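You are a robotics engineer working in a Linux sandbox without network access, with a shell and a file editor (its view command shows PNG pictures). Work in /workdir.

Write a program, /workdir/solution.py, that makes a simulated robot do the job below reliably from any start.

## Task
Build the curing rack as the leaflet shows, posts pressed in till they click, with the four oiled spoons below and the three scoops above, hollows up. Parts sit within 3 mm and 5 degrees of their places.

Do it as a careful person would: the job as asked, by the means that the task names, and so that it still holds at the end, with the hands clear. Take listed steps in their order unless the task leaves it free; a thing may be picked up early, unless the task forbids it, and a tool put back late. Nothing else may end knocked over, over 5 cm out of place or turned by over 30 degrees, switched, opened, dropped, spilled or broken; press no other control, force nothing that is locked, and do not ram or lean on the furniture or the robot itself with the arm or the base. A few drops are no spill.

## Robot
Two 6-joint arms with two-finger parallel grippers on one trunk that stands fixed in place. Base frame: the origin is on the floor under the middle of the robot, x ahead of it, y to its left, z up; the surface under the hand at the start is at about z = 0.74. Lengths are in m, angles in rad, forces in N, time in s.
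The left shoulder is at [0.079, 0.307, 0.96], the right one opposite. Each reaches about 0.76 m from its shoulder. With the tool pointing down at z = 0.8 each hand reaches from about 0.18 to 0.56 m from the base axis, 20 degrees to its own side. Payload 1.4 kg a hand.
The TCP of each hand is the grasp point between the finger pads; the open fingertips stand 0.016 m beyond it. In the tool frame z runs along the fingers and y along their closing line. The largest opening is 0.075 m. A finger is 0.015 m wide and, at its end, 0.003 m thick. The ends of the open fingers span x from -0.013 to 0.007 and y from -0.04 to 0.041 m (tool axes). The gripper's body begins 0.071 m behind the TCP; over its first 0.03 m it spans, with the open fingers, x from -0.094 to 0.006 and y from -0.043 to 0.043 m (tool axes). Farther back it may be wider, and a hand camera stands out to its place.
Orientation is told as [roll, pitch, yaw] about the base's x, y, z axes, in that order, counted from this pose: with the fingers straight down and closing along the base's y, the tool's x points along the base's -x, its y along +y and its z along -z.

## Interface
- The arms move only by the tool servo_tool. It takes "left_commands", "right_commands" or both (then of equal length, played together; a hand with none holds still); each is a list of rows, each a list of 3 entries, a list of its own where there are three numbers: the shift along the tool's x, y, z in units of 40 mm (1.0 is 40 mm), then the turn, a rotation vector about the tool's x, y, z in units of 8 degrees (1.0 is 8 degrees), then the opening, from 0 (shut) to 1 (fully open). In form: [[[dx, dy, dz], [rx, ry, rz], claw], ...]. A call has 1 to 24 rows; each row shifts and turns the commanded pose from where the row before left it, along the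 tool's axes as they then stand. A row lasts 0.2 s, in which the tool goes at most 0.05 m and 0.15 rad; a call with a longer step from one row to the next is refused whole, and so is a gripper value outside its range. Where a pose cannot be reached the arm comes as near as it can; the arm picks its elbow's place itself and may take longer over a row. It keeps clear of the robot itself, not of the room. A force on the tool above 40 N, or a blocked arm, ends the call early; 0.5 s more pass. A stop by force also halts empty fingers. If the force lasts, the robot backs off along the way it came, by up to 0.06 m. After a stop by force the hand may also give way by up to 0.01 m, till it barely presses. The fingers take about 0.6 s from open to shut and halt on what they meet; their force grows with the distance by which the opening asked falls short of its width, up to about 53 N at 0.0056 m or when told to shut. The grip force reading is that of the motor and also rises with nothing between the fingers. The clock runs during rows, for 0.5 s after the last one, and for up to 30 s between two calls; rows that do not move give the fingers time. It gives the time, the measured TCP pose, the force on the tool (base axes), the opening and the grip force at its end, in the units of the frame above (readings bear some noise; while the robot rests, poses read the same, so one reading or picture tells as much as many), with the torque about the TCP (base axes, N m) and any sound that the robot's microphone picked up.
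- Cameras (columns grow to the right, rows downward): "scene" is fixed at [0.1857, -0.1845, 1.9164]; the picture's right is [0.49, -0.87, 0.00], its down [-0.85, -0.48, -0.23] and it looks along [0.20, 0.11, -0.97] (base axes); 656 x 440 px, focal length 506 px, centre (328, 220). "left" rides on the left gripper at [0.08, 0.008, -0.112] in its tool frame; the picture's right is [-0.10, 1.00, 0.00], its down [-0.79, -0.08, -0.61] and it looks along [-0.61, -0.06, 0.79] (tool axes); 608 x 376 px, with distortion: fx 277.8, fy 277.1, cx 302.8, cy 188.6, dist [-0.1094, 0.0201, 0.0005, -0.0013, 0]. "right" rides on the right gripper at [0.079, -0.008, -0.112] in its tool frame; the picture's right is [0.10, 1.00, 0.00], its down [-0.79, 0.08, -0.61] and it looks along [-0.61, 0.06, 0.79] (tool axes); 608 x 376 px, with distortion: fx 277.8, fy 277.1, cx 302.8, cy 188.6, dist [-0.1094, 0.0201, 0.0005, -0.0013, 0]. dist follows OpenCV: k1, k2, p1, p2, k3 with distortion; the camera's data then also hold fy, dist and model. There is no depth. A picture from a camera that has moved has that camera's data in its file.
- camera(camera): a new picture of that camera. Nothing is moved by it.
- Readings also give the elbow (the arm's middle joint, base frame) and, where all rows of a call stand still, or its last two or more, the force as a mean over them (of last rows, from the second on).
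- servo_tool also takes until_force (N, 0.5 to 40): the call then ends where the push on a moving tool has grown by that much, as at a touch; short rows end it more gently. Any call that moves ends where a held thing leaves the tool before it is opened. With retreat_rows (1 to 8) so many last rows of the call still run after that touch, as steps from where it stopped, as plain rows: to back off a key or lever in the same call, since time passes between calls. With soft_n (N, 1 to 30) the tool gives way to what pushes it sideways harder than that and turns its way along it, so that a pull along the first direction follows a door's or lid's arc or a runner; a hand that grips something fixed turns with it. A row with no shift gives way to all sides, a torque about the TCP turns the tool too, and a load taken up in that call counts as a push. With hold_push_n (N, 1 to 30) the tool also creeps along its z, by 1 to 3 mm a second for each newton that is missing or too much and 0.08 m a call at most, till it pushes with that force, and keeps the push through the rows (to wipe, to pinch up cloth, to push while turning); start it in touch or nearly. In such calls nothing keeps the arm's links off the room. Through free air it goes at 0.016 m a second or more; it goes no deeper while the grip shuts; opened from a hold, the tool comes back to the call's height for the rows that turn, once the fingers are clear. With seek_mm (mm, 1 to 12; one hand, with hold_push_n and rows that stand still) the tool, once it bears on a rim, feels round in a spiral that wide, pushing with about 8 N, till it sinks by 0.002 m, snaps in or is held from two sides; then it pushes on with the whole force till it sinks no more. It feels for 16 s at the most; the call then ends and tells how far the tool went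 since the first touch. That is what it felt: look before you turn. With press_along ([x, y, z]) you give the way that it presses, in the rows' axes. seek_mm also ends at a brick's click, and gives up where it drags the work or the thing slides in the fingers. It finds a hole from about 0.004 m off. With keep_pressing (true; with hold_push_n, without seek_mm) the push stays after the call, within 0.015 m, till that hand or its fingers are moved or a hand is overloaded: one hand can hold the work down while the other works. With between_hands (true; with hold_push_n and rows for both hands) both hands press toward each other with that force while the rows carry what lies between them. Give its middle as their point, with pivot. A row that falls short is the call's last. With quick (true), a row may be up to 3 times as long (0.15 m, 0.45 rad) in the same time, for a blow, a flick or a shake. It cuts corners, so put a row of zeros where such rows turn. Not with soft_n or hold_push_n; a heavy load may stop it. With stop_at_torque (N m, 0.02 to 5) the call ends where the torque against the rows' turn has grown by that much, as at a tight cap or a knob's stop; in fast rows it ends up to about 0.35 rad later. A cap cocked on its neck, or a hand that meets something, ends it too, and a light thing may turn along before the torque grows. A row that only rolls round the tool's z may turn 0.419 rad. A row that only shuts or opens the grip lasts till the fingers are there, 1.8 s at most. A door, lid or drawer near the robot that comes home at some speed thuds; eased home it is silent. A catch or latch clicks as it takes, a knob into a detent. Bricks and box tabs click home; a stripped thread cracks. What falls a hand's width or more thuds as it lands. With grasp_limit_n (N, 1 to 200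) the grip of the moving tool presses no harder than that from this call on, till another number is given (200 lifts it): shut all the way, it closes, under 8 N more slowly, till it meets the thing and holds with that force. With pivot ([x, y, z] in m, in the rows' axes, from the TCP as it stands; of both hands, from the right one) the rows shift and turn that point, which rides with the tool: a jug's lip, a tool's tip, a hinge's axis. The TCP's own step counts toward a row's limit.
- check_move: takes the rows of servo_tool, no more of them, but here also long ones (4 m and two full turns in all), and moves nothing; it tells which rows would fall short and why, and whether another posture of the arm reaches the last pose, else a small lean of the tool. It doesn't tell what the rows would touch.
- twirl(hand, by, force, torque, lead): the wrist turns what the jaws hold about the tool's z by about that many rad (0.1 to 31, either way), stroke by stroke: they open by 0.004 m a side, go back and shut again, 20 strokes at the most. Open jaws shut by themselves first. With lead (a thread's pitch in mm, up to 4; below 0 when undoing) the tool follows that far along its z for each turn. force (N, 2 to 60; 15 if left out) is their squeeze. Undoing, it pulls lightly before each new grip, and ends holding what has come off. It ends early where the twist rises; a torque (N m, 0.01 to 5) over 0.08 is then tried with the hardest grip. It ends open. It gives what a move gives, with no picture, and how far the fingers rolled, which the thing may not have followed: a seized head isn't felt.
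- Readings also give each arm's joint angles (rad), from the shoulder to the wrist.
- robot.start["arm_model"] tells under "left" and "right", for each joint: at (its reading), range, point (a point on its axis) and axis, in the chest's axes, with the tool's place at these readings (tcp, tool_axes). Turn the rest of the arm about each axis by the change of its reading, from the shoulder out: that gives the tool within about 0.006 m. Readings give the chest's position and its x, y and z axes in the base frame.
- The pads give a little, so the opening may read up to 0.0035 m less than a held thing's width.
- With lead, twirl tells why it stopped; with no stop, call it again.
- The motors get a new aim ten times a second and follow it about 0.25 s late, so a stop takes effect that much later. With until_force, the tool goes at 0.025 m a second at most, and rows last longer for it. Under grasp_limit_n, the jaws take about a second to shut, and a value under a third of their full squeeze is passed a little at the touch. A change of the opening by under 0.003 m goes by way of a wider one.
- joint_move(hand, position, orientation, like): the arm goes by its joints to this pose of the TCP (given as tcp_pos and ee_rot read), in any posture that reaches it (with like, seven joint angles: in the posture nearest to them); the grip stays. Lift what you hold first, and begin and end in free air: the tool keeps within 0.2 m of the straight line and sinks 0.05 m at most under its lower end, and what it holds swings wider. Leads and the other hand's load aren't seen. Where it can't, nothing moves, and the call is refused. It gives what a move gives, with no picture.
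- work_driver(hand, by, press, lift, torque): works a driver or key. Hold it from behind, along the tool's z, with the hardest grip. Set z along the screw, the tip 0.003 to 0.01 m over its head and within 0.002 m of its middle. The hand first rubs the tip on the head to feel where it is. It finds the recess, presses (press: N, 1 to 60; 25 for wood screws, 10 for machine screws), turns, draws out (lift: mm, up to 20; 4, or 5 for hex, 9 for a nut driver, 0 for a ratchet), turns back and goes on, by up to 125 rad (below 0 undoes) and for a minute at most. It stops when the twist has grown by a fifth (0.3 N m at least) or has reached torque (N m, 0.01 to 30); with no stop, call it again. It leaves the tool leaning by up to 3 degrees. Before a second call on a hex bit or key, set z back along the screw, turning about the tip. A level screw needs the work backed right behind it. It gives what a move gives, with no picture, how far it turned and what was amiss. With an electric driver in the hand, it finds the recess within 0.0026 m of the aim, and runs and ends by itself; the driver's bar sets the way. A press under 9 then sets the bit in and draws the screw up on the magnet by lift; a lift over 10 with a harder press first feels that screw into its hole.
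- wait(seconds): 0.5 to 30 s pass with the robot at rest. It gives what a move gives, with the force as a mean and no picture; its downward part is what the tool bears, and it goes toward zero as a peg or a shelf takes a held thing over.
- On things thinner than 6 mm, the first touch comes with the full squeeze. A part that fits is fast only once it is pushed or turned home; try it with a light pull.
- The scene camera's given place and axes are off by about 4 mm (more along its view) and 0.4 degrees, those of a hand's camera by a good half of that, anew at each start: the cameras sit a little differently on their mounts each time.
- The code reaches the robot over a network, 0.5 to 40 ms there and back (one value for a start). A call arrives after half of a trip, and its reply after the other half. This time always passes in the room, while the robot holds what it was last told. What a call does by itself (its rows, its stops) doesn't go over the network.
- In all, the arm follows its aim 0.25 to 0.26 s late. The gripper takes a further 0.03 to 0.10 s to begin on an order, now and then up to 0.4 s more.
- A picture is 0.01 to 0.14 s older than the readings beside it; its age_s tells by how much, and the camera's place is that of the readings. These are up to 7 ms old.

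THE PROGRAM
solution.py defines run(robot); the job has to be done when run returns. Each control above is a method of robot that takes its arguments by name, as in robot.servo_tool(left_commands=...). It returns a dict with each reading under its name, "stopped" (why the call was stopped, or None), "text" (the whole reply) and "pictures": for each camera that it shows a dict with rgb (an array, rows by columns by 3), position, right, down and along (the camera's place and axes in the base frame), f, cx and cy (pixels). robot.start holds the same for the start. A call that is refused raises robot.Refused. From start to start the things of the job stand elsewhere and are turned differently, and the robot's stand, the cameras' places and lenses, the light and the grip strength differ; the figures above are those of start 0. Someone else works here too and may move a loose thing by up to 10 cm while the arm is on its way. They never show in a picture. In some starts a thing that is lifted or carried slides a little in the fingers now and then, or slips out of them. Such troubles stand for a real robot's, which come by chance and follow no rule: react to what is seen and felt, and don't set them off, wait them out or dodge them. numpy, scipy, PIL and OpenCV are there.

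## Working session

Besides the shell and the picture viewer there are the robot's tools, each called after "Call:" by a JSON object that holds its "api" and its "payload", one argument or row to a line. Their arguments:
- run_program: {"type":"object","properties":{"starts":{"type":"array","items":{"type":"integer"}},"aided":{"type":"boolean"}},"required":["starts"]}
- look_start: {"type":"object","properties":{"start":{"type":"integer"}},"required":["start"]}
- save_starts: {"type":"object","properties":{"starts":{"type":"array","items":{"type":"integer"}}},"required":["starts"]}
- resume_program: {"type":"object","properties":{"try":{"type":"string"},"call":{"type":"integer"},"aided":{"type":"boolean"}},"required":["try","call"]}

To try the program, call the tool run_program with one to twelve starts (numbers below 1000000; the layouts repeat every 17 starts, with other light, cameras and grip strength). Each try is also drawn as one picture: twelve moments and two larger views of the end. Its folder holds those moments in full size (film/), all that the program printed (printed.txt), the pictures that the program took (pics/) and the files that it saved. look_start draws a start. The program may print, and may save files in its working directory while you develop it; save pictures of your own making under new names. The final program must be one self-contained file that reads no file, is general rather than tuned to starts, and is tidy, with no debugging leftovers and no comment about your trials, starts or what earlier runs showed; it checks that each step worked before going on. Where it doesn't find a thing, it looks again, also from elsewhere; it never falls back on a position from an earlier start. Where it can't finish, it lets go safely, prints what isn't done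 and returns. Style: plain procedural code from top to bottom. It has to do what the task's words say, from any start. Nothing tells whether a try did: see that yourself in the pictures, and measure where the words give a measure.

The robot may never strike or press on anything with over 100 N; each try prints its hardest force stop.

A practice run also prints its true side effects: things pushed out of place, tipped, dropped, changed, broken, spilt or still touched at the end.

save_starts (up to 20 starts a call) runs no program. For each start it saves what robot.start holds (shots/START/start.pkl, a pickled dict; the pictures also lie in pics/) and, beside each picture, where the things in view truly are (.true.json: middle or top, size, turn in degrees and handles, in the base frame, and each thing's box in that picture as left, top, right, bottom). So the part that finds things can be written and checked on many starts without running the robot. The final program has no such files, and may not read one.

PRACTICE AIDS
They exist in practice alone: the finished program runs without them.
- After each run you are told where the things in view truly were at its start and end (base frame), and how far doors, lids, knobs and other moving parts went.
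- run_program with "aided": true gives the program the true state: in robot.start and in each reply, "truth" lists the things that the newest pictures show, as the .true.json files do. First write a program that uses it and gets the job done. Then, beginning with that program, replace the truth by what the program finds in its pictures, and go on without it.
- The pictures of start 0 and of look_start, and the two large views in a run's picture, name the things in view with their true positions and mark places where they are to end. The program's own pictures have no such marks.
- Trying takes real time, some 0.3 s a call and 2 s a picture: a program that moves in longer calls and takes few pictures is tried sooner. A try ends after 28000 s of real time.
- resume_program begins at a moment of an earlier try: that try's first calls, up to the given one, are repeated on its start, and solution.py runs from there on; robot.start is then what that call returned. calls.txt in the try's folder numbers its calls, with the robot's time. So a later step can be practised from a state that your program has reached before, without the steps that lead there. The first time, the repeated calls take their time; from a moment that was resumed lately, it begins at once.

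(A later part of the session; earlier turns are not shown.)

```bash
cd /workdir; cat src/30_* src/40_*
```

```text
# ---------------------------------------------------------------- the estimate
#
# A thing is a dict with its kind, its pose on its parent (None, the board, a tool, ...) and its
# slot in the covariance. A tool has 18 numbers there: errors of its joints' zeros, errors that
# depend on the posture, and the error of its base.

ZERO_SIGMA = np.full(6, 1.3 * DEG)
WOBBLE_SIGMA = np.array([0.07, 0.1, 0.1, 0.15, 0.15, 0.15]) * DEG
WOBBLE_RANGE = np.array([0.03, 0.5, 0.5, 0.5, 0.3, 0.3])
BASE_SIGMA = np.array([1.5, 1.5, 2.5, 0.6 * DEG, 0.6 * DEG, 0.01 * DEG])
MOUNT_SIGMA = np.array([2.5, 2.5, 2.5, 0.3 * DEG, 0.3 * DEG, 0.3 * DEG])
FLAT_SIGMA = np.array([6, 6, 0.15, 0.1 * DEG, 0.1 * DEG, 4 * DEG])


def new_slot(state, sigma):
    start = len(state["covariance"])
    state["covariance"] = np.pad(state["covariance"], (0, len(sigma)))
    slot = slice(start, start + len(sigma))
    state["covariance"][slot, slot] = np.diag(np.square(sigma))
    return slot


def add_thing(state, kind, pose, sigma, parent=None):
    thing = dict(kind=kind, pose=pose, parent=parent, slot=new_slot(state, sigma), failures=0, fast=False)
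    state["things"].append(thing)
    return thing


def remove_thing(state, thing):
    state["things"] = [t for t in state["things"] if t is not thing and t["parent"] is not thing]


def is_among(thing, things):
    return any(thing is other for other in things)


def things_of(state, *kinds):
    return [t for t in state["things"] if t["kind"] in kinds]


def in_hand(thing):
    return "hand" in (thing["parent"] or {})


def world_pose(thing):
    return thing["pose"] if thing["parent"] is None else world_pose(thing["parent"]) @ thing["pose"]


def set_pose(state, thing, pose, parent, sigma, axes=None):
    """Forgets what was known of a thing. Sigma is along its own axes or those of the pose axes."""
    thing["pose"] = pose if parent is None else inverse(world_pose(parent)) @ pose
    thing["parent"] = parent
    spread = np.diag(sigma) if axes is None else adjoint(inverse(pose) @ axes) * sigma
    slot, covariance = thing["slot"], state["covariance"]
    covariance[slot, :] = covariance[:, slot] = 0
    covariance[slot, slot] = spread @ spread.T


def loosen(state, thing, sigma, axes=None):
    """Allows for a thing having moved by about sigma."""
    spread = np.diag(sigma) if axes is None else adjoint(inverse(world_pose(thing)) @ axes) * sigma
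    state["covariance"][thing["slot"], thing["slot"]] += spread @ spread.T


def pose_tool(tool):
    """Sets a tool's true pose, and how it depends on the arm's errors, from the joint readings."""
    base = true_base(tool)
    frames = joint_frames(base, true_angles(tool))
    tool["pose"] = frames[-1]
    back = inverse(frames[-1])
    joints = np.array([adjoint(back @ f)[:, 3 + axis] for f, axis in zip(frames, JOINT_AXES)]).T
    tool["jacobian"] = np.hstack([joints, joints, adjoint(back @ base)])


def true_base(tool):
    return tool["base"] @ motion(tool["errors"][12:])


def true_angles(tool):
    return tool["angles"] + tool["droop"] + tool["errors"][:6] + tool["errors"][6:12]


def readings_for(tool, angles):
    """The joint readings at which the arm truly stands in a posture."""
    return angles - droop(angles) - tool["errors"][:6] - tool["errors"][6:12]


def unsettle(state, tool, kept=np.zeros(6), size=1.0):
    """Lets what is known of the errors that depend on an arm's posture and load fade."""
    wobble = slice(tool["slot"].start + 6, tool["slot"].start + 12)
    covariance = state["covariance"]
    covariance[wobble, :] *= kept[:, None]
    covariance[:, wobble] *= kept
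    covariance[wobble, wobble] += np.diag((size * WOBBLE_SIGMA) ** 2 * (1 - kept ** 2))
    tool["errors"][6:12] *= kept
    pose_tool(tool)


def set_posture(state, hand, angles, opening):
    tool = state["tools"][hand]
    kept = np.exp(-length(angles - tool["angles"]) / WOBBLE_RANGE)
    tool.update(angles=angles, droop=droop(angles), opening=opening)
    for finger, side in zip(tool["fingers"], (1, -1)):
        finger["pose"] = shift(0, side * opening / 2, 0)
    unsettle(state, tool, kept)


def jacobian(state, thing, frame):
    """How the numbers of the estimate move a thing, as a motion in the axes of frame."""
    result = np.zeros((6, len(state["covariance"])))
    back = inverse(frame)
    while thing is not None:
        if thing["slot"] is not None:
            result[:, thing["slot"]] = adjoint(back @ world_pose(thing)) @ thing.get("jacobian", np.eye(6))
        thing = thing["parent"]
    return result


def fuse(state, rows, information, gradient):
    """Kalman update with a measurement of the motion rows @ numbers."""
    spread = state["covariance"] @ rows.T
    gain = spread @ np.linalg.inv(np.eye(6) + information @ rows @ spread)
    change = gain @ gradient
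    covariance = state["covariance"] - gain @ information @ spread.T
    state["covariance"] = (covariance + covariance.T) / 2
    for tool in state["tools"].values():
        tool["errors"] += change[tool["slot"]]
        pose_tool(tool)
    for thing in state["things"] + [tool["camera"] for tool in state["tools"].values()]:
        if thing["slot"] is not None:
            thing["pose"] = thing["pose"] @ motion(change[thing["slot"]])


def read_pose(reply, hand):
    pose = shift(*np.array(reply[hand + "_tcp_pos"]) * 1000 - [0, 0, TABLE_HEIGHT])
    pose[:3, :3] = Rotation.from_euler("xyz", reply[hand + "_ee_rot"]).as_matrix()
    return pose @ turn(1, np.pi)


def read_camera(picture):
    pose = shift(*np.array(picture["position"]) * 1000 - [0, 0, TABLE_HEIGHT])
    u, _, v = np.linalg.svd(np.array([picture["right"], picture["down"], picture["along"]]).T)
    pose[:3, :3] = u @ v
    return pose


def listen(state, reply):
    state["snaps"] += any(sound in str(reply.get("heard")) for sound in ("snap", "click"))


def take_readings(state, reply):
    state["reply"] = reply
    for hand, tool in state["tools"].items():
        angles, _ = joint_angles(tool["base"], read_pose(reply, hand))
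        set_posture(state, hand, angles, 1000 * reply[hand + "_gripper_width"])


def new_state(robot):
    start = robot.start
    state = dict(robot=robot, covariance=np.zeros((0, 0)), things=[], lost=[], tools={}, snaps=0,
                 random=np.random.default_rng(0))
    chest = np.array(start["chest position"]) * 1000 - [0, 0, TABLE_HEIGHT]
    for hand, side in SIDE.items():
        mount = inverse(read_pose(start, hand)) @ read_camera(start["pictures"][hand])
        tool = dict(hand=hand, parent=None, base=shift(*chest + [60, 300 * side, 0]), mount=mount,
                    slot=new_slot(state, np.r_[ZERO_SIGMA, WOBBLE_SIGMA, BASE_SIGMA]),
                    errors=np.zeros(18), angles=np.zeros(6), command=read_pose(start, hand),
                    lead=np.zeros(6), claw=1.0, held=None, tints=[])
        tool["camera"] = dict(parent=tool, pose=mount, slot=new_slot(state, MOUNT_SIGMA))
        parts = [dict(kind=kind, parent=tool, pose=np.eye(4), slot=None)
                 for kind in ("finger+", "finger-", "palm")]
        tool["fingers"] = parts[:2]
        state["things"] += parts
        state["tools"][hand] = tool
    state["board"] = add_thing(state, "board", shift(z=-100), np.zeros(6))
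    take_readings(state, start)
    return state


# ---------------------------------------------------------------- fitting outlines to pictures
#
# Colours are (brightness, redness, blueness) as logarithms, relative to the table's colour.
# For each material: the colour of a level face, that of an upright one, and their spread.

LOOKS = np.array([
    [(0.00, 0.00, 0.00), (0.00, 0.00, 0.00), (0.28, 0.05, 0.05)],
    [(0.24, 0.42, -0.29), (-0.55, 0.42, -0.34), (0.25, 0.07, 0.08)],
    [(0.45, 0.37, -0.14), (-0.45, 0.41, -0.22), (0.28, 0.07, 0.07)],
    [(0.50, 0.37, -0.15), (-0.05, 0.45, -0.25), (0.30, 0.08, 0.08)],
    [(0.61, 0.24, -0.08), (0.00, 0.30, -0.20), (0.28, 0.07, 0.10)],
    [(0.30, 0.31, -0.22), (0.10, 0.31, -0.22), (0.25, 0.06, 0.14)],
    [(-0.22, 0.31, -0.01), (-1.05, 0.32, -0.12), (0.33, 0.10, 0.07)],
    [(-0.70, 0.49, -0.35), (-0.70, 0.49, -0.35), (0.45, 0.15, 0.18)],
    [(-1.40, 0.43, -0.11), (-1.40, 0.43, -0.11), (0.55, 0.14, 0.10)],
    [(0.70, 0.17, 0.07), (0.60, 0.17, 0.07), (0.30, 0.07, 0.08)],
    [(-0.55, 0.18, 0.06), (-0.75, 0.19, 0.05), (0.30, 0.06, 0.06)],
    [(-0.55, 0.18, 0.06), (-0.75, 0.19, 0.05), (0.30, 0.06, 0.06)]])
TABLE_TINT = np.array([0.8, -0.18, -0.09])
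VIEW_SIGMA = np.array([0.15, 0.15, 0.15, 0.08 * DEG, 0.08 * DEG, 0.08 * DEG])
SWELL_SIGMA = 0.5


def log_colour(rgb):
    logs = np.log(np.maximum(rgb, 0) + np.float32(5))
    return np.stack([logs.mean(-1), logs[..., 0] - logs[..., 1], logs[..., 2] - logs[..., 1]], -1)


def plain_colour(colour):
    green = colour[..., 0] - (colour[..., 1] + colour[..., 2]) / 3
    return np.exp(np.stack([green + colour[..., 1], green, green + colour[..., 2]], -1)) - 5


def project(view, points):
    """Pixels of points in the camera's axes; those outside the lens's field land far off."""
    depth = np.maximum(points[..., 2], 1)
    x, y = points[..., 0] / depth, points[..., 1] / depth
    k1, k2, p1, p2, k3 = view["dist"]
    r = np.minimum(x * x + y * y, 3)
    scale = 1 + r * (k1 + r * (k2 + r * k3))
    u = x * scale + 2 * p1 * x * y + p2 * (r + 2 * x * x)
    v = y * scale + p1 * (r + 2 * y * y) + 2 * p2 * x * y
    pixels = np.stack([view["f"] * u + view["cx"], view["fy"] * v + view["cy"]], -1)
    return np.where(((r < 3) & (depth > 1))[..., None], pixels, -1000).astype(np.float32)


def in_picture(view, pixels, border):
    return ((pixels > border) & (pixels < view["size"] - 1 - border)).all(-1)


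def sample(image, pixels):
    return cv2.remap(image, pixels[..., 0], pixels[..., 1], cv2.INTER_LINEAR, borderMode=cv2.BORDER_REPLICATE)


def new_view(state, hand, picture):
    """Prepares a picture: the arm's posture in it and the colour of the table in its light."""
    tool = state["tools"][hand]
    rgb = cv2.GaussianBlur(picture["rgb"].astype(np.float32), (0, 0), 0.6)
    angles, _ = joint_angles(tool["base"], read_camera(picture) @ inverse(tool["mount"]))
    view = {key: picture[key] for key in ("f", "fy", "cx", "cy", "dist")}
    view.update(hand=hand, rgb=rgb, size=np.array(rgb.shape[1::-1]), mount=tool["mount"], angles=angles,
                opening=tool["opening"])
    colours = log_colour(rgb[2::4, 2::4]).reshape(-1, 3)
    if tool["tints"]:
        table = np.median(tool["tints"], 0)
    else:
        table = np.median(log_colour(rgb[320:360, 220:390]).reshape(-1, 3), 0) + TABLE_TINT
    for width in (0.08, 0.06, 0.05, 0.04):
        near = length((colours - table) / [0.7, width, width]) < 1
        if near.mean() > 0.04:
            table = np.median(colours[near], 0)
    if near.mean() > 0.1:
        tool["tints"].append(table)
    view["table"] = table
    return view


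def recall(state, view):
    """Puts the estimate's arm where it stood for a view."""
    set_posture(state, view["hand"], view["angles"], view["opening"])
    return state["tools"][view["hand"]]["camera"]


def stage(state, view):
    """The things that may show in a view, with their poses."""
    other = state["tools"][OTHER[view["hand"]]]
    return [(thing, world_pose(thing)) for thing in state["things"] if thing["parent"] is not other]


def cast(scene, eye, rays):
    """What the rays meet first: distance, index in the scene (-1: table), material and normal."""
    distance = eye[2] / np.maximum(-rays[:, 2], 1e-3)
    owner = np.full(len(rays), -1)
    material = np.full(len(rays), TABLE)
    normal = np.tile([0.0, 0.0, 1.0], (len(rays), 1))
    for index, (thing, pose) in enumerate(scene):
        shape = SHAPES[thing["kind"]]
        origin = (eye - pose[:3, 3]) @ pose[:3, :3]
        local = rays @ pose[:3, :3] + 1e-9
        a, b = (shape["low"] - origin) / local, (shape["high"] - origin) / local
        near = np.flatnonzero(np.maximum(np.minimum(a, b).max(1), 0) < np.minimum(np.maximum(a, b).min(1), distance))
        if not len(near):
            continue
        planes = shape["planes"]
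        slope = local[near].astype(np.float32) @ planes[:, :3].T + np.float32(1e-9)
        crossing = -(planes[:, :3] @ origin + planes[:, 3]).astype(np.float32) / slope
        entries = np.where(slope < 0, crossing, np.float32(0))
        enter = np.maximum.reduceat(entries, shape["starts"], 1)
        leave = np.minimum.reduceat(np.where(slope > 0, crossing, np.float32(1e9)), shape["starts"], 1)
        first = np.where((enter < leave) & (enter > 0), enter, np.float32(1e9)).min(1)
        hit = first < distance[near]
        near, first = near[hit], first[hit]
        facing = planes[(entries[hit] == first[:, None]).argmax(1), :3]
        distance[near], owner[near], material[near] = first, index, shape["material"]
        normal[near] = facing @ pose[:3, :3].T
        spot = origin + local[near] * first[:, None]
        for x, y, z, a, b in shape["holes"]:
            material[near[length((spot - [x, y, z]) / [a, b, 0.3]) < 1]] = shape["lining"]
    return distance, owner, material, normal


def render(scene, view, camera, rays):
    """Like cast, but with the colour to be expected in place of the normal. The hand casts a shadow."""
    distance, owner, material, normal = cast(scene, camera[:3, 3], rays)
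    upright = (1 - np.clip(normal[:, 2], 0, 1)) ** 2.5
    colour = LOOKS[material, 0] + (LOOKS[material, 1] - LOOKS[material, 0]) * upright[:, None]
    x, y, z = apply(view["mount"] @ inverse(camera), camera[:3, 3] + rays * distance[:, None]).T
    under = np.clip([(25 - x) / 15, (x + 110) / 30, (60 - abs(y)) / 30, (70 - z) / 50], 0, 1).prod(0)
    colour[:, 0] -= (material < STEEL) * under * (0.65 * (1 - upright) + 0.9 * upright * np.clip(-z / 12, 0, 1))
    return distance, owner, material, colour


def outline(scene, index, view, camera, most):
    """Points on the edges of a thing that should show in a view, with the colours beside them."""
    thing, pose = scene[index]
    shape = SHAPES[thing["kind"]]
    to_camera = inverse(camera) @ pose
    eye = inverse(to_camera)[:3, 3]
    front = ((eye - shape["points"])[:, None] * shape["normals"]).sum(-1) > 0
    chosen = np.flatnonzero((front[:, 0] != front[:, 1]) | front[:, 0] & shape["sharp"])
    points, tangents = shape["points"][chosen], shape["tangents"][chosen]
    pixels = project(view, apply(to_camera, points))
    along = project(view, apply(to_camera, points + 0.2 * tangents)) - pixels
    spans = length(along) / 0.2 * shape["spans"][chosen] * in_picture(view, pixels, 3)
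    step = max(3, spans.sum() / most)
    picks = np.searchsorted(np.cumsum(spans), np.arange(step / 2, spans.sum(), step))
    if len(picks) < 6:
        return None
    points, pixels, along = points[picks], pixels[picks], unit(along[picks])
    across = unit(np.cross(points - eye, tangents[picks]))
    sideways = along[:, ::-1] * [1, -1]
    scale = ((project(view, apply(to_camera, points + 0.2 * across)) - pixels) * sideways).sum(1) / 0.2
    sideways, scale = sideways * np.sign(scale)[:, None], np.maximum(abs(scale), 0.05)
    beside = points + np.array([-2.2, -0.3, 0.3, 2.2])[:, None, None] * across / scale[:, None]
    hits = render(scene, view, camera, unit(beside - eye).reshape(-1, 3) @ pose[:3, :3].T)
    distance, owner, material, colour = [h.reshape((4, -1) + h.shape[1:]) for h in hits]
    before = distance < length(points - eye) - 1.5
    good = ~(before[1] & before[2]) & ~(before & (owner != index)).any(0) & (material != UNSEEN).all(0)
    good &= (length(colour[1] - colour[2]) > 0.1) & (length(colour[0] - colour[3]) > 0.15)
    for outer, inner in ((0, 1), (3, 2)):
        rounded = shape["smooth"] & (owner[outer] == index) & (owner[inner] == index)
        good &= rounded | (length(colour[outer] - colour[inner]) < 0.3)
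    if good.sum() < 6:
        return None
    return dict(pixels=pixels[good], along=along[good], sideways=sideways[good], step=step,
                rows=(scale[:, None] * np.c_[across, np.cross(points, across)])[good],
                outward=((owner[0] == index) * 1.0 - (owner[3] == index))[good],
                colours=colour[::3, good], materials=material[::3, good], points=points[good])


def edge_peaks(view, edges, reach):
    """For each outline point the likeliest edges within reach pixels: offsets and weights.

    Shadows darken both sides of an edge, so a change of hue counts for more than one of brightness.
    """
    offsets = np.arange(-int(reach) * 2 - 8, int(reach) * 2 + 9) / 2
    lines = edges["pixels"][:, None] + offsets[:, None] * edges["sideways"][:, None]
    profile = sum(sample(view["rgb"], (lines + k * edges["along"][:, None]).astype(np.float32))
                  for k in (-1.2, 0, 1.2)) / 3
    change, grey = profile[:, 2:] - profile[:, :-2], unit(profile[:, 1:-1] + 3)
    slope = np.sqrt((change ** 2).sum(-1) - 0.92 * (change * grey).sum(-1) ** 2 + 1e-3)
    left, middle, right = slope[:, 2:-4], slope[:, 3:-3], slope[:, 4:-2]
    seen = np.stack([profile[:, :-8], profile[:, 8:]])
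    expected = np.minimum(plain_colour(edges["colours"] + view["table"]), 255)[:, :, None]
    light = (seen.sum(-1, keepdims=True) + 6) / (expected.sum(-1, keepdims=True) + 6)
    hues = (log_colour(seen) - log_colour(expected * light))[..., 1:] / LOOKS[edges["materials"], 2, None, 1:]
    common, apart = np.log(light[0] * light[1])[..., 0] / 2, np.log(light[0] / light[1])[..., 0]
    misfit = ((hues[0] + hues[1]) ** 2 / 4 + (hues[0] - hues[1]) ** 2 / 2).sum(-1)
    misfit += (common / np.where(common < 0, 0.7, 0.35)) ** 2 + (apart / 0.42) ** 2
    strength = np.clip((middle - 0.8) / (0.6 + 0.012 * profile[:, 4:-4].mean(-1)), 0, 1)
    weight = ((middle > left) & (middle >= right)) * strength / (1 + (misfit / 10) ** 2)
    place = offsets[4:-4] + 0.25 * (right - left) / np.maximum(2 * middle - left - right, 1e-6)
    best = np.argsort(-weight, 1)[:, :4]
    weight = np.take_along_axis(weight, best, 1)
    return np.take_along_axis(place, best, 1) * (weight > 0), weight


def match(state, edges, places, weights, mean, covariance, tries):
    """The motion that lays the outline on the edges found, searched from several beginnings.

    A seventh number takes up how much fatter or thinner than life the thing shows.
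    """
    rows, mean = np.c_[edges["rows"], edges["outward"]], np.r_[mean, 0]
    covariance = block_diag(covariance, SWELL_SIGMA ** 2)
    precision = np.linalg.inv(covariance)
    spread = np.sqrt(((rows @ covariance) * rows).sum(1).mean())
    guesses = state["random"].normal(size=(tries, 7)) @ np.linalg.cholesky(covariance).T * 1.3 + mean
    guesses[0] = 0
    products = (rows[:, :, None] * rows[:, None]).reshape(-1, 49)
    worth = 1 / (1 + len(rows) / 40)
    for sigma in np.geomspace(max(1.2, spread * 0.5), 0.8, 10):
        errors = places - (guesses @ rows.T)[..., None]
        likely = weights * np.exp(-0.5 * (errors / sigma) ** 2)
        total = likely.sum(-1) + 0.1
        information = ((likely.sum(-1) / total) @ products).reshape(-1, 7, 7) * worth / sigma ** 2
        gradient = ((likely * places).sum(-1) / total) @ rows * worth / sigma ** 2
        guesses = np.linalg.solve(information + precision, (gradient + precision @ mean)[..., None])[..., 0]
    surprise = ((guesses - mean) @ precision * (guesses - mean)).sum(1)
    best = np.argmax(np.log(total).sum(1) / 4 - surprise / 2)
    information, gradient = information[best], gradient[best]
    share = information[:6, 6] / (information[6, 6] + precision[6, 6])
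    return dict(twist=guesses[best, :6], surprise=surprise[best], support=likely[best].max(-1).mean(),
                information=information[:6, :6] - np.outer(share, information[6, :6]),
                gradient=gradient[:6] - share * gradient[6])


def measure(state, thing, view, most=160):
    """Fits a thing to a view. Nothing is changed yet; None where too little of it shows."""
    camera = state["tools"][view["hand"]]["camera"]
    scene = stage(state, view)
    index = [t is thing for t, _ in scene].index(True)
    pose, eye = scene[index][1], world_pose(camera)
    rows = jacobian(state, thing, pose) - jacobian(state, camera, pose)
    noise = np.diag(VIEW_SIGMA ** 2)
    covariance = rows @ state["covariance"] @ rows.T + noise
    twist, fit = np.zeros(6), None
    for attempt in range(4):
        scene[index] = (thing, pose @ motion(twist))
        edges = outline(scene, index, view, eye, most)
        if edges is None:
            return None
        spread = np.sqrt(((edges["rows"] @ covariance) * edges["rows"]).sum(1).max())
        reach = np.clip(2.5 * spread + 2, 3, 30 if attempt == 0 else 5)
        places, weights = edge_peaks(view, edges, reach)
        fit = match(state, edges, places, weights, -twist, covariance,
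                    24 if attempt == 0 and reach > 5 else 1)
        gradient = fit["gradient"] + fit["information"] @ twist
        twist = twist + fit["twist"]
        if abs(edges["rows"] @ fit["twist"]).max() < 1.5:
            break
    soften = np.linalg.inv(np.eye(6) + fit["information"] @ noise)
    fit.update(rows=rows, information=soften @ fit["information"], gradient=soften @ gradient,
               twist=twist, shown=len(edges["rows"]) * edges["step"], edges=edges)
    return fit


def presence(state, thing, view):
    """Of 100 points in a thing, how many show like it in a view, and how many like the background."""
    camera = world_pose(state["tools"][view["hand"]]["camera"])
    points = apply(world_pose(thing), SHAPES[thing["kind"]]["inside"])
    pixels = project(view, apply(inverse(camera), points))
    shown = in_picture(view, pixels, 3)
    if not shown.any():
        return 0, 0
    rays = unit(points[shown] - camera[:3, 3])
    others = [entry for entry in stage(state, view) if entry[0] is not thing]
    front, behind = render([(thing, world_pose(thing))], view, camera, rays), render(others, view, camera, rays)
    seen = log_colour(sample(view["rgb"], pixels[None, shown])[0])
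    own, other = [log_colour(np.minimum(plain_colour(hit[3] + view["table"]), 255)) for hit in (front, behind)]
    spread = [0.6, 0.08, 0.12]
    telling = (front[0] < behind[0]) & (length((own - other) / spread) > 2) & (behind[2] != UNSEEN)
    alike = length((seen - own) / spread) < length((seen - other) / spread)
    return (telling & alike).sum(), (telling & ~alike).sum()


def accept(state, fit):
    fuse(state, fit["rows"], fit["information"], fit["gradient"])
```

```bash
cd /workdir; cat src/50_*
```

```text
# ---------------------------------------------------------------- finding things

CELL = 2.5
MAP_CORNER = np.array([130.0, -800.0])
MAP_SHAPE = (288, 680)
FIELD_CELL = np.array([5.0, 5.0, 10.0])
NOTHING = 255
COMBS = ("spoon bowl comb", "spoon handle comb", "scoop bowl comb", "scoop handle comb")
STOCK = {"post": 4, "spacer": 4, "spoon": 4, "scoop": 3, "holder": 1, "spoon rest": 1, "scoop rest": 1,
         **dict.fromkeys(COMBS, 1)}
SEARCH_SIGMA = np.array([5, 5, 0.15, 0.1 * DEG, 0.1 * DEG, 3 * DEG])
ASKEW_SIGMA = np.array([5, 5, 5, 14 * DEG, 6 * DEG, 4 * DEG])
BEDDED_SIGMA = np.array([0.4, 0.4, 0.4, 0.4 * DEG, 0.4 * DEG, 0.3 * DEG])


def map_points(height, stride=1):
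    x, y = np.meshgrid(*[np.arange(0, n, stride) * CELL for n in MAP_SHAPE], indexing="ij")
    return np.stack([x + MAP_CORNER[0], y + MAP_CORNER[1], np.full(x.shape, float(height))], -1)


def owners(state, view, things):
    """For each pixel, whether one of the things should show there or close by."""
    camera = world_pose(recall(state, view))
    width, height = view["size"] // 4
    pixels = np.stack(grid(np.arange(height), np.arange(width))[::-1], -1) * 4 + 1.5
    lens = np.array([[view["f"], 0, view["cx"]], [0, view["fy"], view["cy"]], [0, 0, 1]])
    rays = cv2.undistortPoints(pixels[:, None], lens, np.array(view["dist"], float))[:, 0]
    rays = unit(np.c_[rays, np.ones(len(rays))]) @ camera[:3, :3].T
    hit = cast([(t, world_pose(t)) for t in things], camera[:3, 3], rays)[1] >= 0
    hit = cv2.dilate(hit.reshape(height, width).astype(np.uint8), np.ones((3, 3)))
    return cv2.resize(hit, tuple(view["size"]), interpolation=cv2.INTER_NEAREST) > 0


def labels_of(state, view):
    """The material that each pixel looks like; NOTHING where the hand itself shows."""
    if "labels" not in view:
        colour = log_colour(view["rgb"])
        best = np.full(colour.shape[:2], 14, np.float32)
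        labels = np.full(colour.shape[:2], UNSEEN, np.uint8)
        for material, face, label in ((TABLE, 0, TABLE), (OAK, 0, OAK), (BEECH, 0, BEECH), (PALE, 0, PALE),
                                      (HOLLOW, 0, HOLLOW), (DARK, 0, DARK), (DARK, 1, DARK),
                                      (BEECH, 1, HOLE), (PAPER, 0, PAPER), (STEEL, 1, STEEL)):
            expected = log_colour(np.minimum(plain_colour(LOOKS[material, face] + view["table"]), 255))
            misfit = np.square((colour - expected.astype(np.float32)) / LOOKS[material, 2].astype(np.float32))
            misfit = misfit[..., 0] * (0.4 if material == TABLE else 1) + misfit[..., 1] + misfit[..., 2]
            labels[misfit < best] = label
            best = np.minimum(best, misfit)
        tool = state["tools"][view["hand"]]
        labels[owners(state, view, [t for t in state["things"] if t["parent"] is tool])] = NOTHING
        view["labels"] = labels
    return view["labels"]


def look_up(state, view, image, points):
    """An image's values where points show in a view, and how well it sees them."""
    camera = world_pose(recall(state, view))
    pixels = project(view, apply(inverse(camera), points).astype(np.float32))
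    values = cv2.remap(image, pixels[..., 0], pixels[..., 1], cv2.INTER_NEAREST, borderValue=NOTHING)
    drop = camera[2, 3] - points[..., 2]
    return values, (values != NOTHING) * (np.maximum(drop, 0) / length(points - camera[:3, 3])) ** 6


def top_view(state, views, height, materials):
    """Seen from above: the share of each map cell at a height that shows the materials."""
    points = map_points(height)
    found, seen = np.zeros((2,) + MAP_SHAPE, np.float32)
    for view in views:
        labels, weight = look_up(state, view, labels_of(state, view), points)
        found += weight * np.isin(labels, materials)
        seen += weight
    return found / (seen + 0.01), seen


def footprint(kind, pose, origin, size, cell=CELL):
    mask = np.zeros(size, np.uint8)
    for part in SHAPES[kind]["parts"]:
        corners = (apply(pose, part)[:, :2] - origin) / cell
        cv2.fillConvexPoly(mask, cv2.convexHull(np.round(corners[:, ::-1] * 16).astype(np.int32)), 1, shift=4)
    return mask


def candidates(share, kind, attitude, yaws, count, least):
    """The poses at which a thing's footprint best matches a top view, with their scores."""
    radius = length(apply(attitude, SHAPES[kind]["corners"])[:, :2]).max() + 12
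    stride = 2 if radius > 110 else 1
    share, cell = cv2.blur(share, (2 * stride - 1,) * 2)[::stride, ::stride], CELL * stride
    half, margin = int(radius / cell) + 1, np.ones((8 // stride + 1,) * 2)
    best, best_yaw = np.zeros((2,) + share.shape, np.float32)
    for yaw in yaws:
        inside = footprint(kind, turn(2, yaw * DEG) @ attitude, -half * cell, (2 * half + 1,) * 2, cell)
        ring = cv2.dilate(inside, margin) - (cv2.dilate(inside, np.ones((3, 3))) if stride == 1 else inside)
        kernel = inside / inside.sum() - ring / ring.sum()
        score = cv2.filter2D(share, -1, kernel.astype(np.float32), borderType=cv2.BORDER_CONSTANT)
        best_yaw[score > best] = yaw
        best = np.maximum(best, score)
    peaks = np.argwhere((best == cv2.dilate(best, margin)) & (best > least))
    found = [(best[i, j], shift(*MAP_CORNER + cell * np.array([i, j])) @ turn(2, best_yaw[i, j] * DEG))
             for i, j in peaks]
    return sorted(found, key=lambda f: -f[0])[:count]


def snapshot(state):
    movers = state["things"] + [tool["camera"] for tool in state["tools"].values()]
    return (state["covariance"].copy(), list(state["things"]), [(t, t["pose"]) for t in movers],
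            [(tool, tool["errors"].copy(), tool["angles"], tool["opening"]) for tool in state["tools"].values()])


def restore(state, saved):
    state["covariance"], state["things"] = saved[0].copy(), list(saved[1])
    for thing, pose in saved[2]:
        thing["pose"] = pose
    for tool, errors, angles, opening in saved[3]:
        tool.update(errors=errors.copy(), angles=angles, droop=droop(angles), opening=opening)
        pose_tool(tool)


def best_views(state, views, kind, pose, count):
    """The views that show a thing at pose best, the best one first."""
    points = apply(pose, SHAPES[kind]["points"][::max(1, len(SHAPES[kind]["points"]) // 60)])
    worth = []
    for view in views:
        weight = look_up(state, view, labels_of(state, view), points[None])[1]
        eye = world_pose(state["tools"][view["hand"]]["camera"])[:3, 3]
        worth.append((weight ** 0.3).mean() ** 2 / length(pose[:3, 3] - eye))
    return [views[i] for i in np.argsort(worth)[::-1][:count] if worth[i] > 0.15 * max(worth)]


def trial(state, views, kind, pose, sigma):
    """How well a thing near pose would explain the views (0 to 1), and its fitted pose."""
    saved = snapshot(state)
    thing = add_thing(state, kind, pose, sigma)
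    shown, backed, votes = 0, 0, np.zeros(2)
    for repeat in range(2):
        for view in views:
            recall(state, view)
            fit = measure(state, thing, view, 110)
            if fit and fit["support"] > 0.25 and repeat == 0:
                accept(state, fit)
                ground(state, thing)
            if fit and repeat:
                shown, backed = shown + fit["shown"], backed + fit["shown"] * fit["support"]
                votes += presence(state, thing, view)
        if thing["pose"] is pose:
            break
    pose = thing["pose"]
    restore(state, saved)
    return backed / (shown + 25) * min(1, (votes[0] + 1) / (votes.sum() + 1) / 0.9) ** 2, pose


def depth_in(kind, pose, points):
    """The distance of points from a thing's boxes, below zero inside them."""
    boxes = SHAPES[kind]["boxes"]
    local = apply(inverse(pose), points)[..., None, :]
    if kind in ("post", "spacer"):
        local[..., 0], local[..., 1] = length(local[..., :2]), 0
    beyond = np.maximum(boxes[:, 0] - local, local - boxes[:, 1])
    return (length(np.maximum(beyond, 0)) + np.minimum(beyond.max(-1), 0)).min(-1)


def taken(state, kind, pose):
    """Whether a thing at pose would lie within one that is known already."""
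    points = apply(pose, SHAPES[kind]["inside"])
    for thing in state["things"]:
        alike = SHAPES[thing["kind"]]["material"] == SHAPES[kind]["material"]
        if thing["kind"] != "leaflet" and (depth_in(thing["kind"], world_pose(thing), points) < 9 * alike).mean() > 0.5:
            return True
    return False


def lowest_point(kind, pose):
    corners = apply(pose, SHAPES[kind]["corners"])
    return corners[corners[:, 2].argmin()]


def touch(state, thing, point, height):
    """Takes into account that a point of a thing is at a height."""
    information = np.diag([0, 0, 4.0, 0, 0, 0])
    fuse(state, jacobian(state, thing, shift(*point)), information, information[2] * (height - point[2]))


def ground(state, thing):
    """Takes into account that a thing cannot reach into the table."""
    point = lowest_point(thing["kind"], world_pose(thing))
    if point[2] < -0.5:
        touch(state, thing, point, 0)


def resting(kind, attitude, height=0.0):
    """The pose of a thing in an attitude with its middle over the origin, at a height."""
    corners = apply(attitude, SHAPES[kind]["corners"])
    low, high = corners.min(0), corners.max(0)
    return shift(*-(low + high)[:2] / 2, height - low[2]) @ attitude


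def ways_to_lie(kind, tumbled):
    """For a kind: the materials that show, its footprint's attitude, its yaws, and what to try.

    Each try is a kind, a pose within the footprint's frame, and its spread along the table's axes.
    """
    level = np.eye(4)
    if kind in COMBS:
        rolls = (90, -90, 180) if tumbled else (0,)
        spread = SEARCH_SIGMA + tumbled * np.array([0, 0, 4, 3 * DEG, 3 * DEG, 0])
        return (BEECH, PALE), level, range(0, 180, 3), [
            (comb, resting(comb, turn(0, roll * DEG)), spread) for comb in COMBS for roll in rolls]
    if kind in ("spoon", "scoop"):
        rolls = (90, -90, 180) if tumbled else (0, 45, -45)
        return (PALE, HOLLOW), level, range(0, 360, 6), [
            (kind, resting(kind, turn(0, roll * DEG), 3 if roll else 8), ASKEW_SIGMA) for roll in rolls]
    if kind == "post":
        lying = resting(kind, turn(1, 90 * DEG))
        return (BEECH,), lying, range(0, 180, 6), [(kind, shift(z=z) @ lying, ASKEW_SIGMA) for z in (0, 18)]
    if kind == "spacer":
        lying = [turn(2, yaw * DEG) @ resting(kind, turn(1, 90 * DEG)) for yaw in range(0, 180, 30)]
        spread = SEARCH_SIGMA + [0, 0, 0, 0, 0, 10 * DEG]
        poses = lying + [shift(z=18) @ p for p in lying + [level]] if tumbled else [level]
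        return (DARK,), level, [0], [(kind, pose, spread) for pose in poses]
    return (DARK,), level, range(0, 180, 3), [(kind, level, SEARCH_SIGMA * [2, 1, 1, 1, 1, 1])]


def missing(state):
    """The kinds of the things that are not accounted for, one entry for each thing."""
    return [kind for kind, count in STOCK.items() for _ in range(count - len(things_of(state, kind)))]


def search(state, views, outlines, tumbled=False):
    """Adds the missing things that the views show; those of the given outlines compete."""
    saved, wanted, results = snapshot(state), missing(state), []
    for kind in outlines:
        materials, attitude, yaws, tries = ways_to_lie(kind, tumbled)
        tries = [t for t in tries if t[0] in wanted]
        if not tries:
            continue
        height = 0.8 * apply(attitude, SHAPES[kind]["corners"])[:, 2].max() + 4
        share, _ = top_view(state, views, height, materials)
        share *= np.kron(state["table"] > 0, np.ones((2, 2), bool))
        for thing in state["things"]:
            if SHAPES[thing["kind"]]["material"] in materials:
                share *= 1 - footprint(thing["kind"], world_pose(thing), MAP_CORNER, MAP_SHAPE)
        count = sum(wanted.count(name) for name in {t[0] for t in tries}) + (10 if kind == "spacer" else 4)
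        for score, place in candidates(share, kind, attitude, yaws, count, 0.2):
            chosen = best_views(state, views, kind, place @ attitude, 3)
            for name, pose, spread in tries:
                if not taken(state, name, place @ pose):
                    sigma = (abs(adjoint(inverse(pose))[3:, 3:]) @ spread.reshape(2, 3).T).T.ravel()
                    results.append((name, sigma) + trial(state, chosen, name, place @ pose, sigma))
    restore(state, saved)
    found = []
    for name, sigma, support, pose in sorted(results, key=lambda r: -r[2]):
        real = support > 0.33 and lowest_point(name, pose)[2] > -4
        if real and name in missing(state) and not taken(state, name, pose):
            found.append(add_thing(state, name, pose, np.minimum(sigma, np.repeat([2, 5 * DEG], 3))))
    refine(state, views, found)
    return found


def refine(state, views, things):
    """Fits things to earlier views."""
    for view in views:
        recall(state, view)
        for thing in things:
            fit = measure(state, thing, view)
            if fit and fit["support"] > 0.45 and fit["shown"] > 40 and fit["surprise"] < 30:
                accept(state, fit)
                ground(state, thing)


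def find_board(state, views, least_views):
    """Finds the board and calibrates the arms on it, beginning with the clearest view. Tells if it could."""
    saved, board = snapshot(state), state["board"]
    guesses = []
    for view in views:
        share, _ = top_view(state, [view], BOARD_TOP, (OAK,))
        guesses += [(score, pose, view) for score, pose in
                    candidates(share, "board", np.eye(4), range(-140, -39, 5), 1, 0.2)]
    for _, pose, first in sorted(guesses, key=lambda g: -g[0])[:4]:
        restore(state, saved)
        set_pose(state, board, pose, None, np.array([25, 25, 0.05, 1e-4, 1e-4, 5 * DEG]))
        waiting, hands = [first] + [v for v in best_views(state, views, "board", pose, 9) if v is not first], []
        for least in (0.75, 0.65, 0.6):
            for view in list(waiting):
                recall(state, view)
                fit = measure(state, board, view)
                if fit and fit["support"] > least and fit["shown"] > (120 if view["hand"] in hands else 250):
                    accept(state, fit)
                    waiting = [v for v in waiting if v is not view]
                    hands.append(view["hand"])
        if len(hands) >= least_views:
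            return True
    restore(state, saved)
    return False


def find_leaflet(state, views):
    """Finds the leaflet by its foot, which stands behind the board."""
    share, _ = top_view(state, views, 10, (PAPER,))
    across, ahead = grid(np.arange(-240, 241, 10), np.arange(-30, 41, 10))
    inside = (abs(across) < 210) & (ahead > 0)
    weight = np.where(inside, 1 / inside.sum(), -1 / (~inside).sum())
    x, y, yaw = grid(np.arange(75, 330, 8), np.arange(-300, 301, 12), np.arange(-15, 16, 3))
    board = state["board"]["pose"]
    poses = shift(board[0, 3] + x, board[1, 3] + y) @ turn(2, (yaw - 90) * DEG)
    cells = (apply(poses, np.c_[across, ahead, 0 * ahead])[..., :2] - MAP_CORNER) / CELL
    scores = sample(share, cells[..., ::-1].astype(np.float32)) @ weight
    if scores.max() > 0.3:
        foot = poses[scores.argmax()]
        leaflet = add_thing(state, "leaflet", foot @ turn(0, 60 * DEG), np.zeros(6))
        loosen(state, leaflet, np.array([8, 6, 1, 2 * DEG, 0, 2 * DEG]), foot)
        for view in best_views(state, views, "leaflet", leaflet["pose"], 6) * 2:
            recall(state, view)
            fit = measure(state, leaflet, view)
            if fit and fit["support"] > 0.3:
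                accept(state, fit)


def find_posts(state, views, holder):
    """Adds the posts that stand in the holder."""
    posts = [add_thing(state, "post", shift(x, 0, HOLDER_FLOOR), np.array([1, 1, 1, DEG, DEG, 1e-3]), holder)
             for x in (-75, -25, 25, 75)]
    for post in posts:
        supports = []
        for view in best_views(state, views, "post", world_pose(post), 5):
            recall(state, view)
            fit = measure(state, post, view)
            if fit and fit["shown"] > 40:
                supports.append(fit["support"])
        if max(supports, default=0) < 0.5 or len(things_of(state, "post")) > STOCK["post"] and max(supports) < 0.6:
            remove_thing(state, post)


def obstacle_field(heights):
    """The distance of each cell from obstacles of the given heights and from the robot's stand."""
    heights = heights.copy()
    heights[:4, 60:260] = np.maximum(heights[:4, 60:260], 120)
    heights[:1, 88:112] = heights[:1, 208:232] = 290
    free = np.arange(0, 380, FIELD_CELL[2]) >= heights[..., None]
    return np.minimum(distance_transform_edt(free, FIELD_CELL) - 6, 100).astype(np.int8)


def map_table(state, views):
    """Maps how far each cell lies inside the table's edge."""
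    share, seen = top_view(state, views, 0, (TABLE,))
    green = cv2.morphologyEx(((share > 0.7) & (seen > 0.02)).astype(np.uint8), cv2.MORPH_OPEN, np.ones((5, 5)))
    pieces = cv2.connectedComponents(green)[1]
    beside = cv2.dilate(footprint("board", state["board"]["pose"], MAP_CORNER, MAP_SHAPE), np.ones((41, 41)))
    joined = np.isin(pieces, pieces[(beside > 0) & (pieces > 0)]).astype(np.uint8)
    table = cv2.fillConvexPoly(np.zeros(MAP_SHAPE, np.uint8), cv2.convexHull(cv2.findNonZero(joined)), 1)
    state["table"] = cv2.distanceTransform(table, cv2.DIST_L2, 3)[::2, ::2] * CELL


def map_obstacles(state, views):
    """Maps the height of whatever else stands on the table by carving out the free space."""
    levels = np.arange(5, 280, 15)
    points = np.vstack([map_points(z, 2) for z in levels])
    free = np.zeros(points.shape[:2], bool)
    for view in views:
        labels = labels_of(state, view)
        strange = (labels != TABLE) & ~owners(state, view, state["things"])
        strange = cv2.morphologyEx(strange.astype(np.uint8), cv2.MORPH_OPEN, np.ones((5, 5)))
        free |= look_up(state, view, np.where(labels == NOTHING, NOTHING, strange).astype(np.uint8), points)[0] == 0
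    solid_so_far = np.cumprod(~free.reshape((len(levels),) + state["table"].shape), 0)
    heights = np.r_[0, levels + 15][solid_so_far.sum(0)] * (state["table"] > 12)
    heights = cv2.morphologyEx(heights.astype(np.float32), cv2.MORPH_OPEN, np.ones((2, 2)))
    state["heights"] = heights
    state["field"] = obstacle_field(heights)


def find_parts(state, views, tumbled=False):
    """Adds whatever the views show of the missing things."""
    for outlines in (COMBS[:1], ["spoon", "scoop"], ["holder", "spoon rest", "scoop rest"], ["spacer"], ["post"]):
        if tumbled and outlines[0] == "holder" or not tumbled and outlines[0] == "post":
            continue
        for thing in search(state, views, outlines, tumbled):
            if thing["kind"] == "holder":
                find_posts(state, views, thing)


def take_stock(state, views):
    """Finds what the views show of the board, the leaflet, the rests and the parts. Tells if the board is there."""
    for view in views[::3]:
        recall(state, view)
        for finger in state["tools"][view["hand"]]["fingers"]:
            fit = measure(state, finger, view)
            if fit and fit["support"] > 0.45:
                accept(state, fit)
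    if not find_board(state, views, 3):
        return False
    for view in views:
        view.pop("labels", None)
    map_table(state, views)
    find_leaflet(state, views)
    for _ in range(2):
        find_parts(state, views)
    refine(state, views, [t for t in state["things"] if t["slot"] is not None and t["kind"] != "leaflet"])
    return True
```

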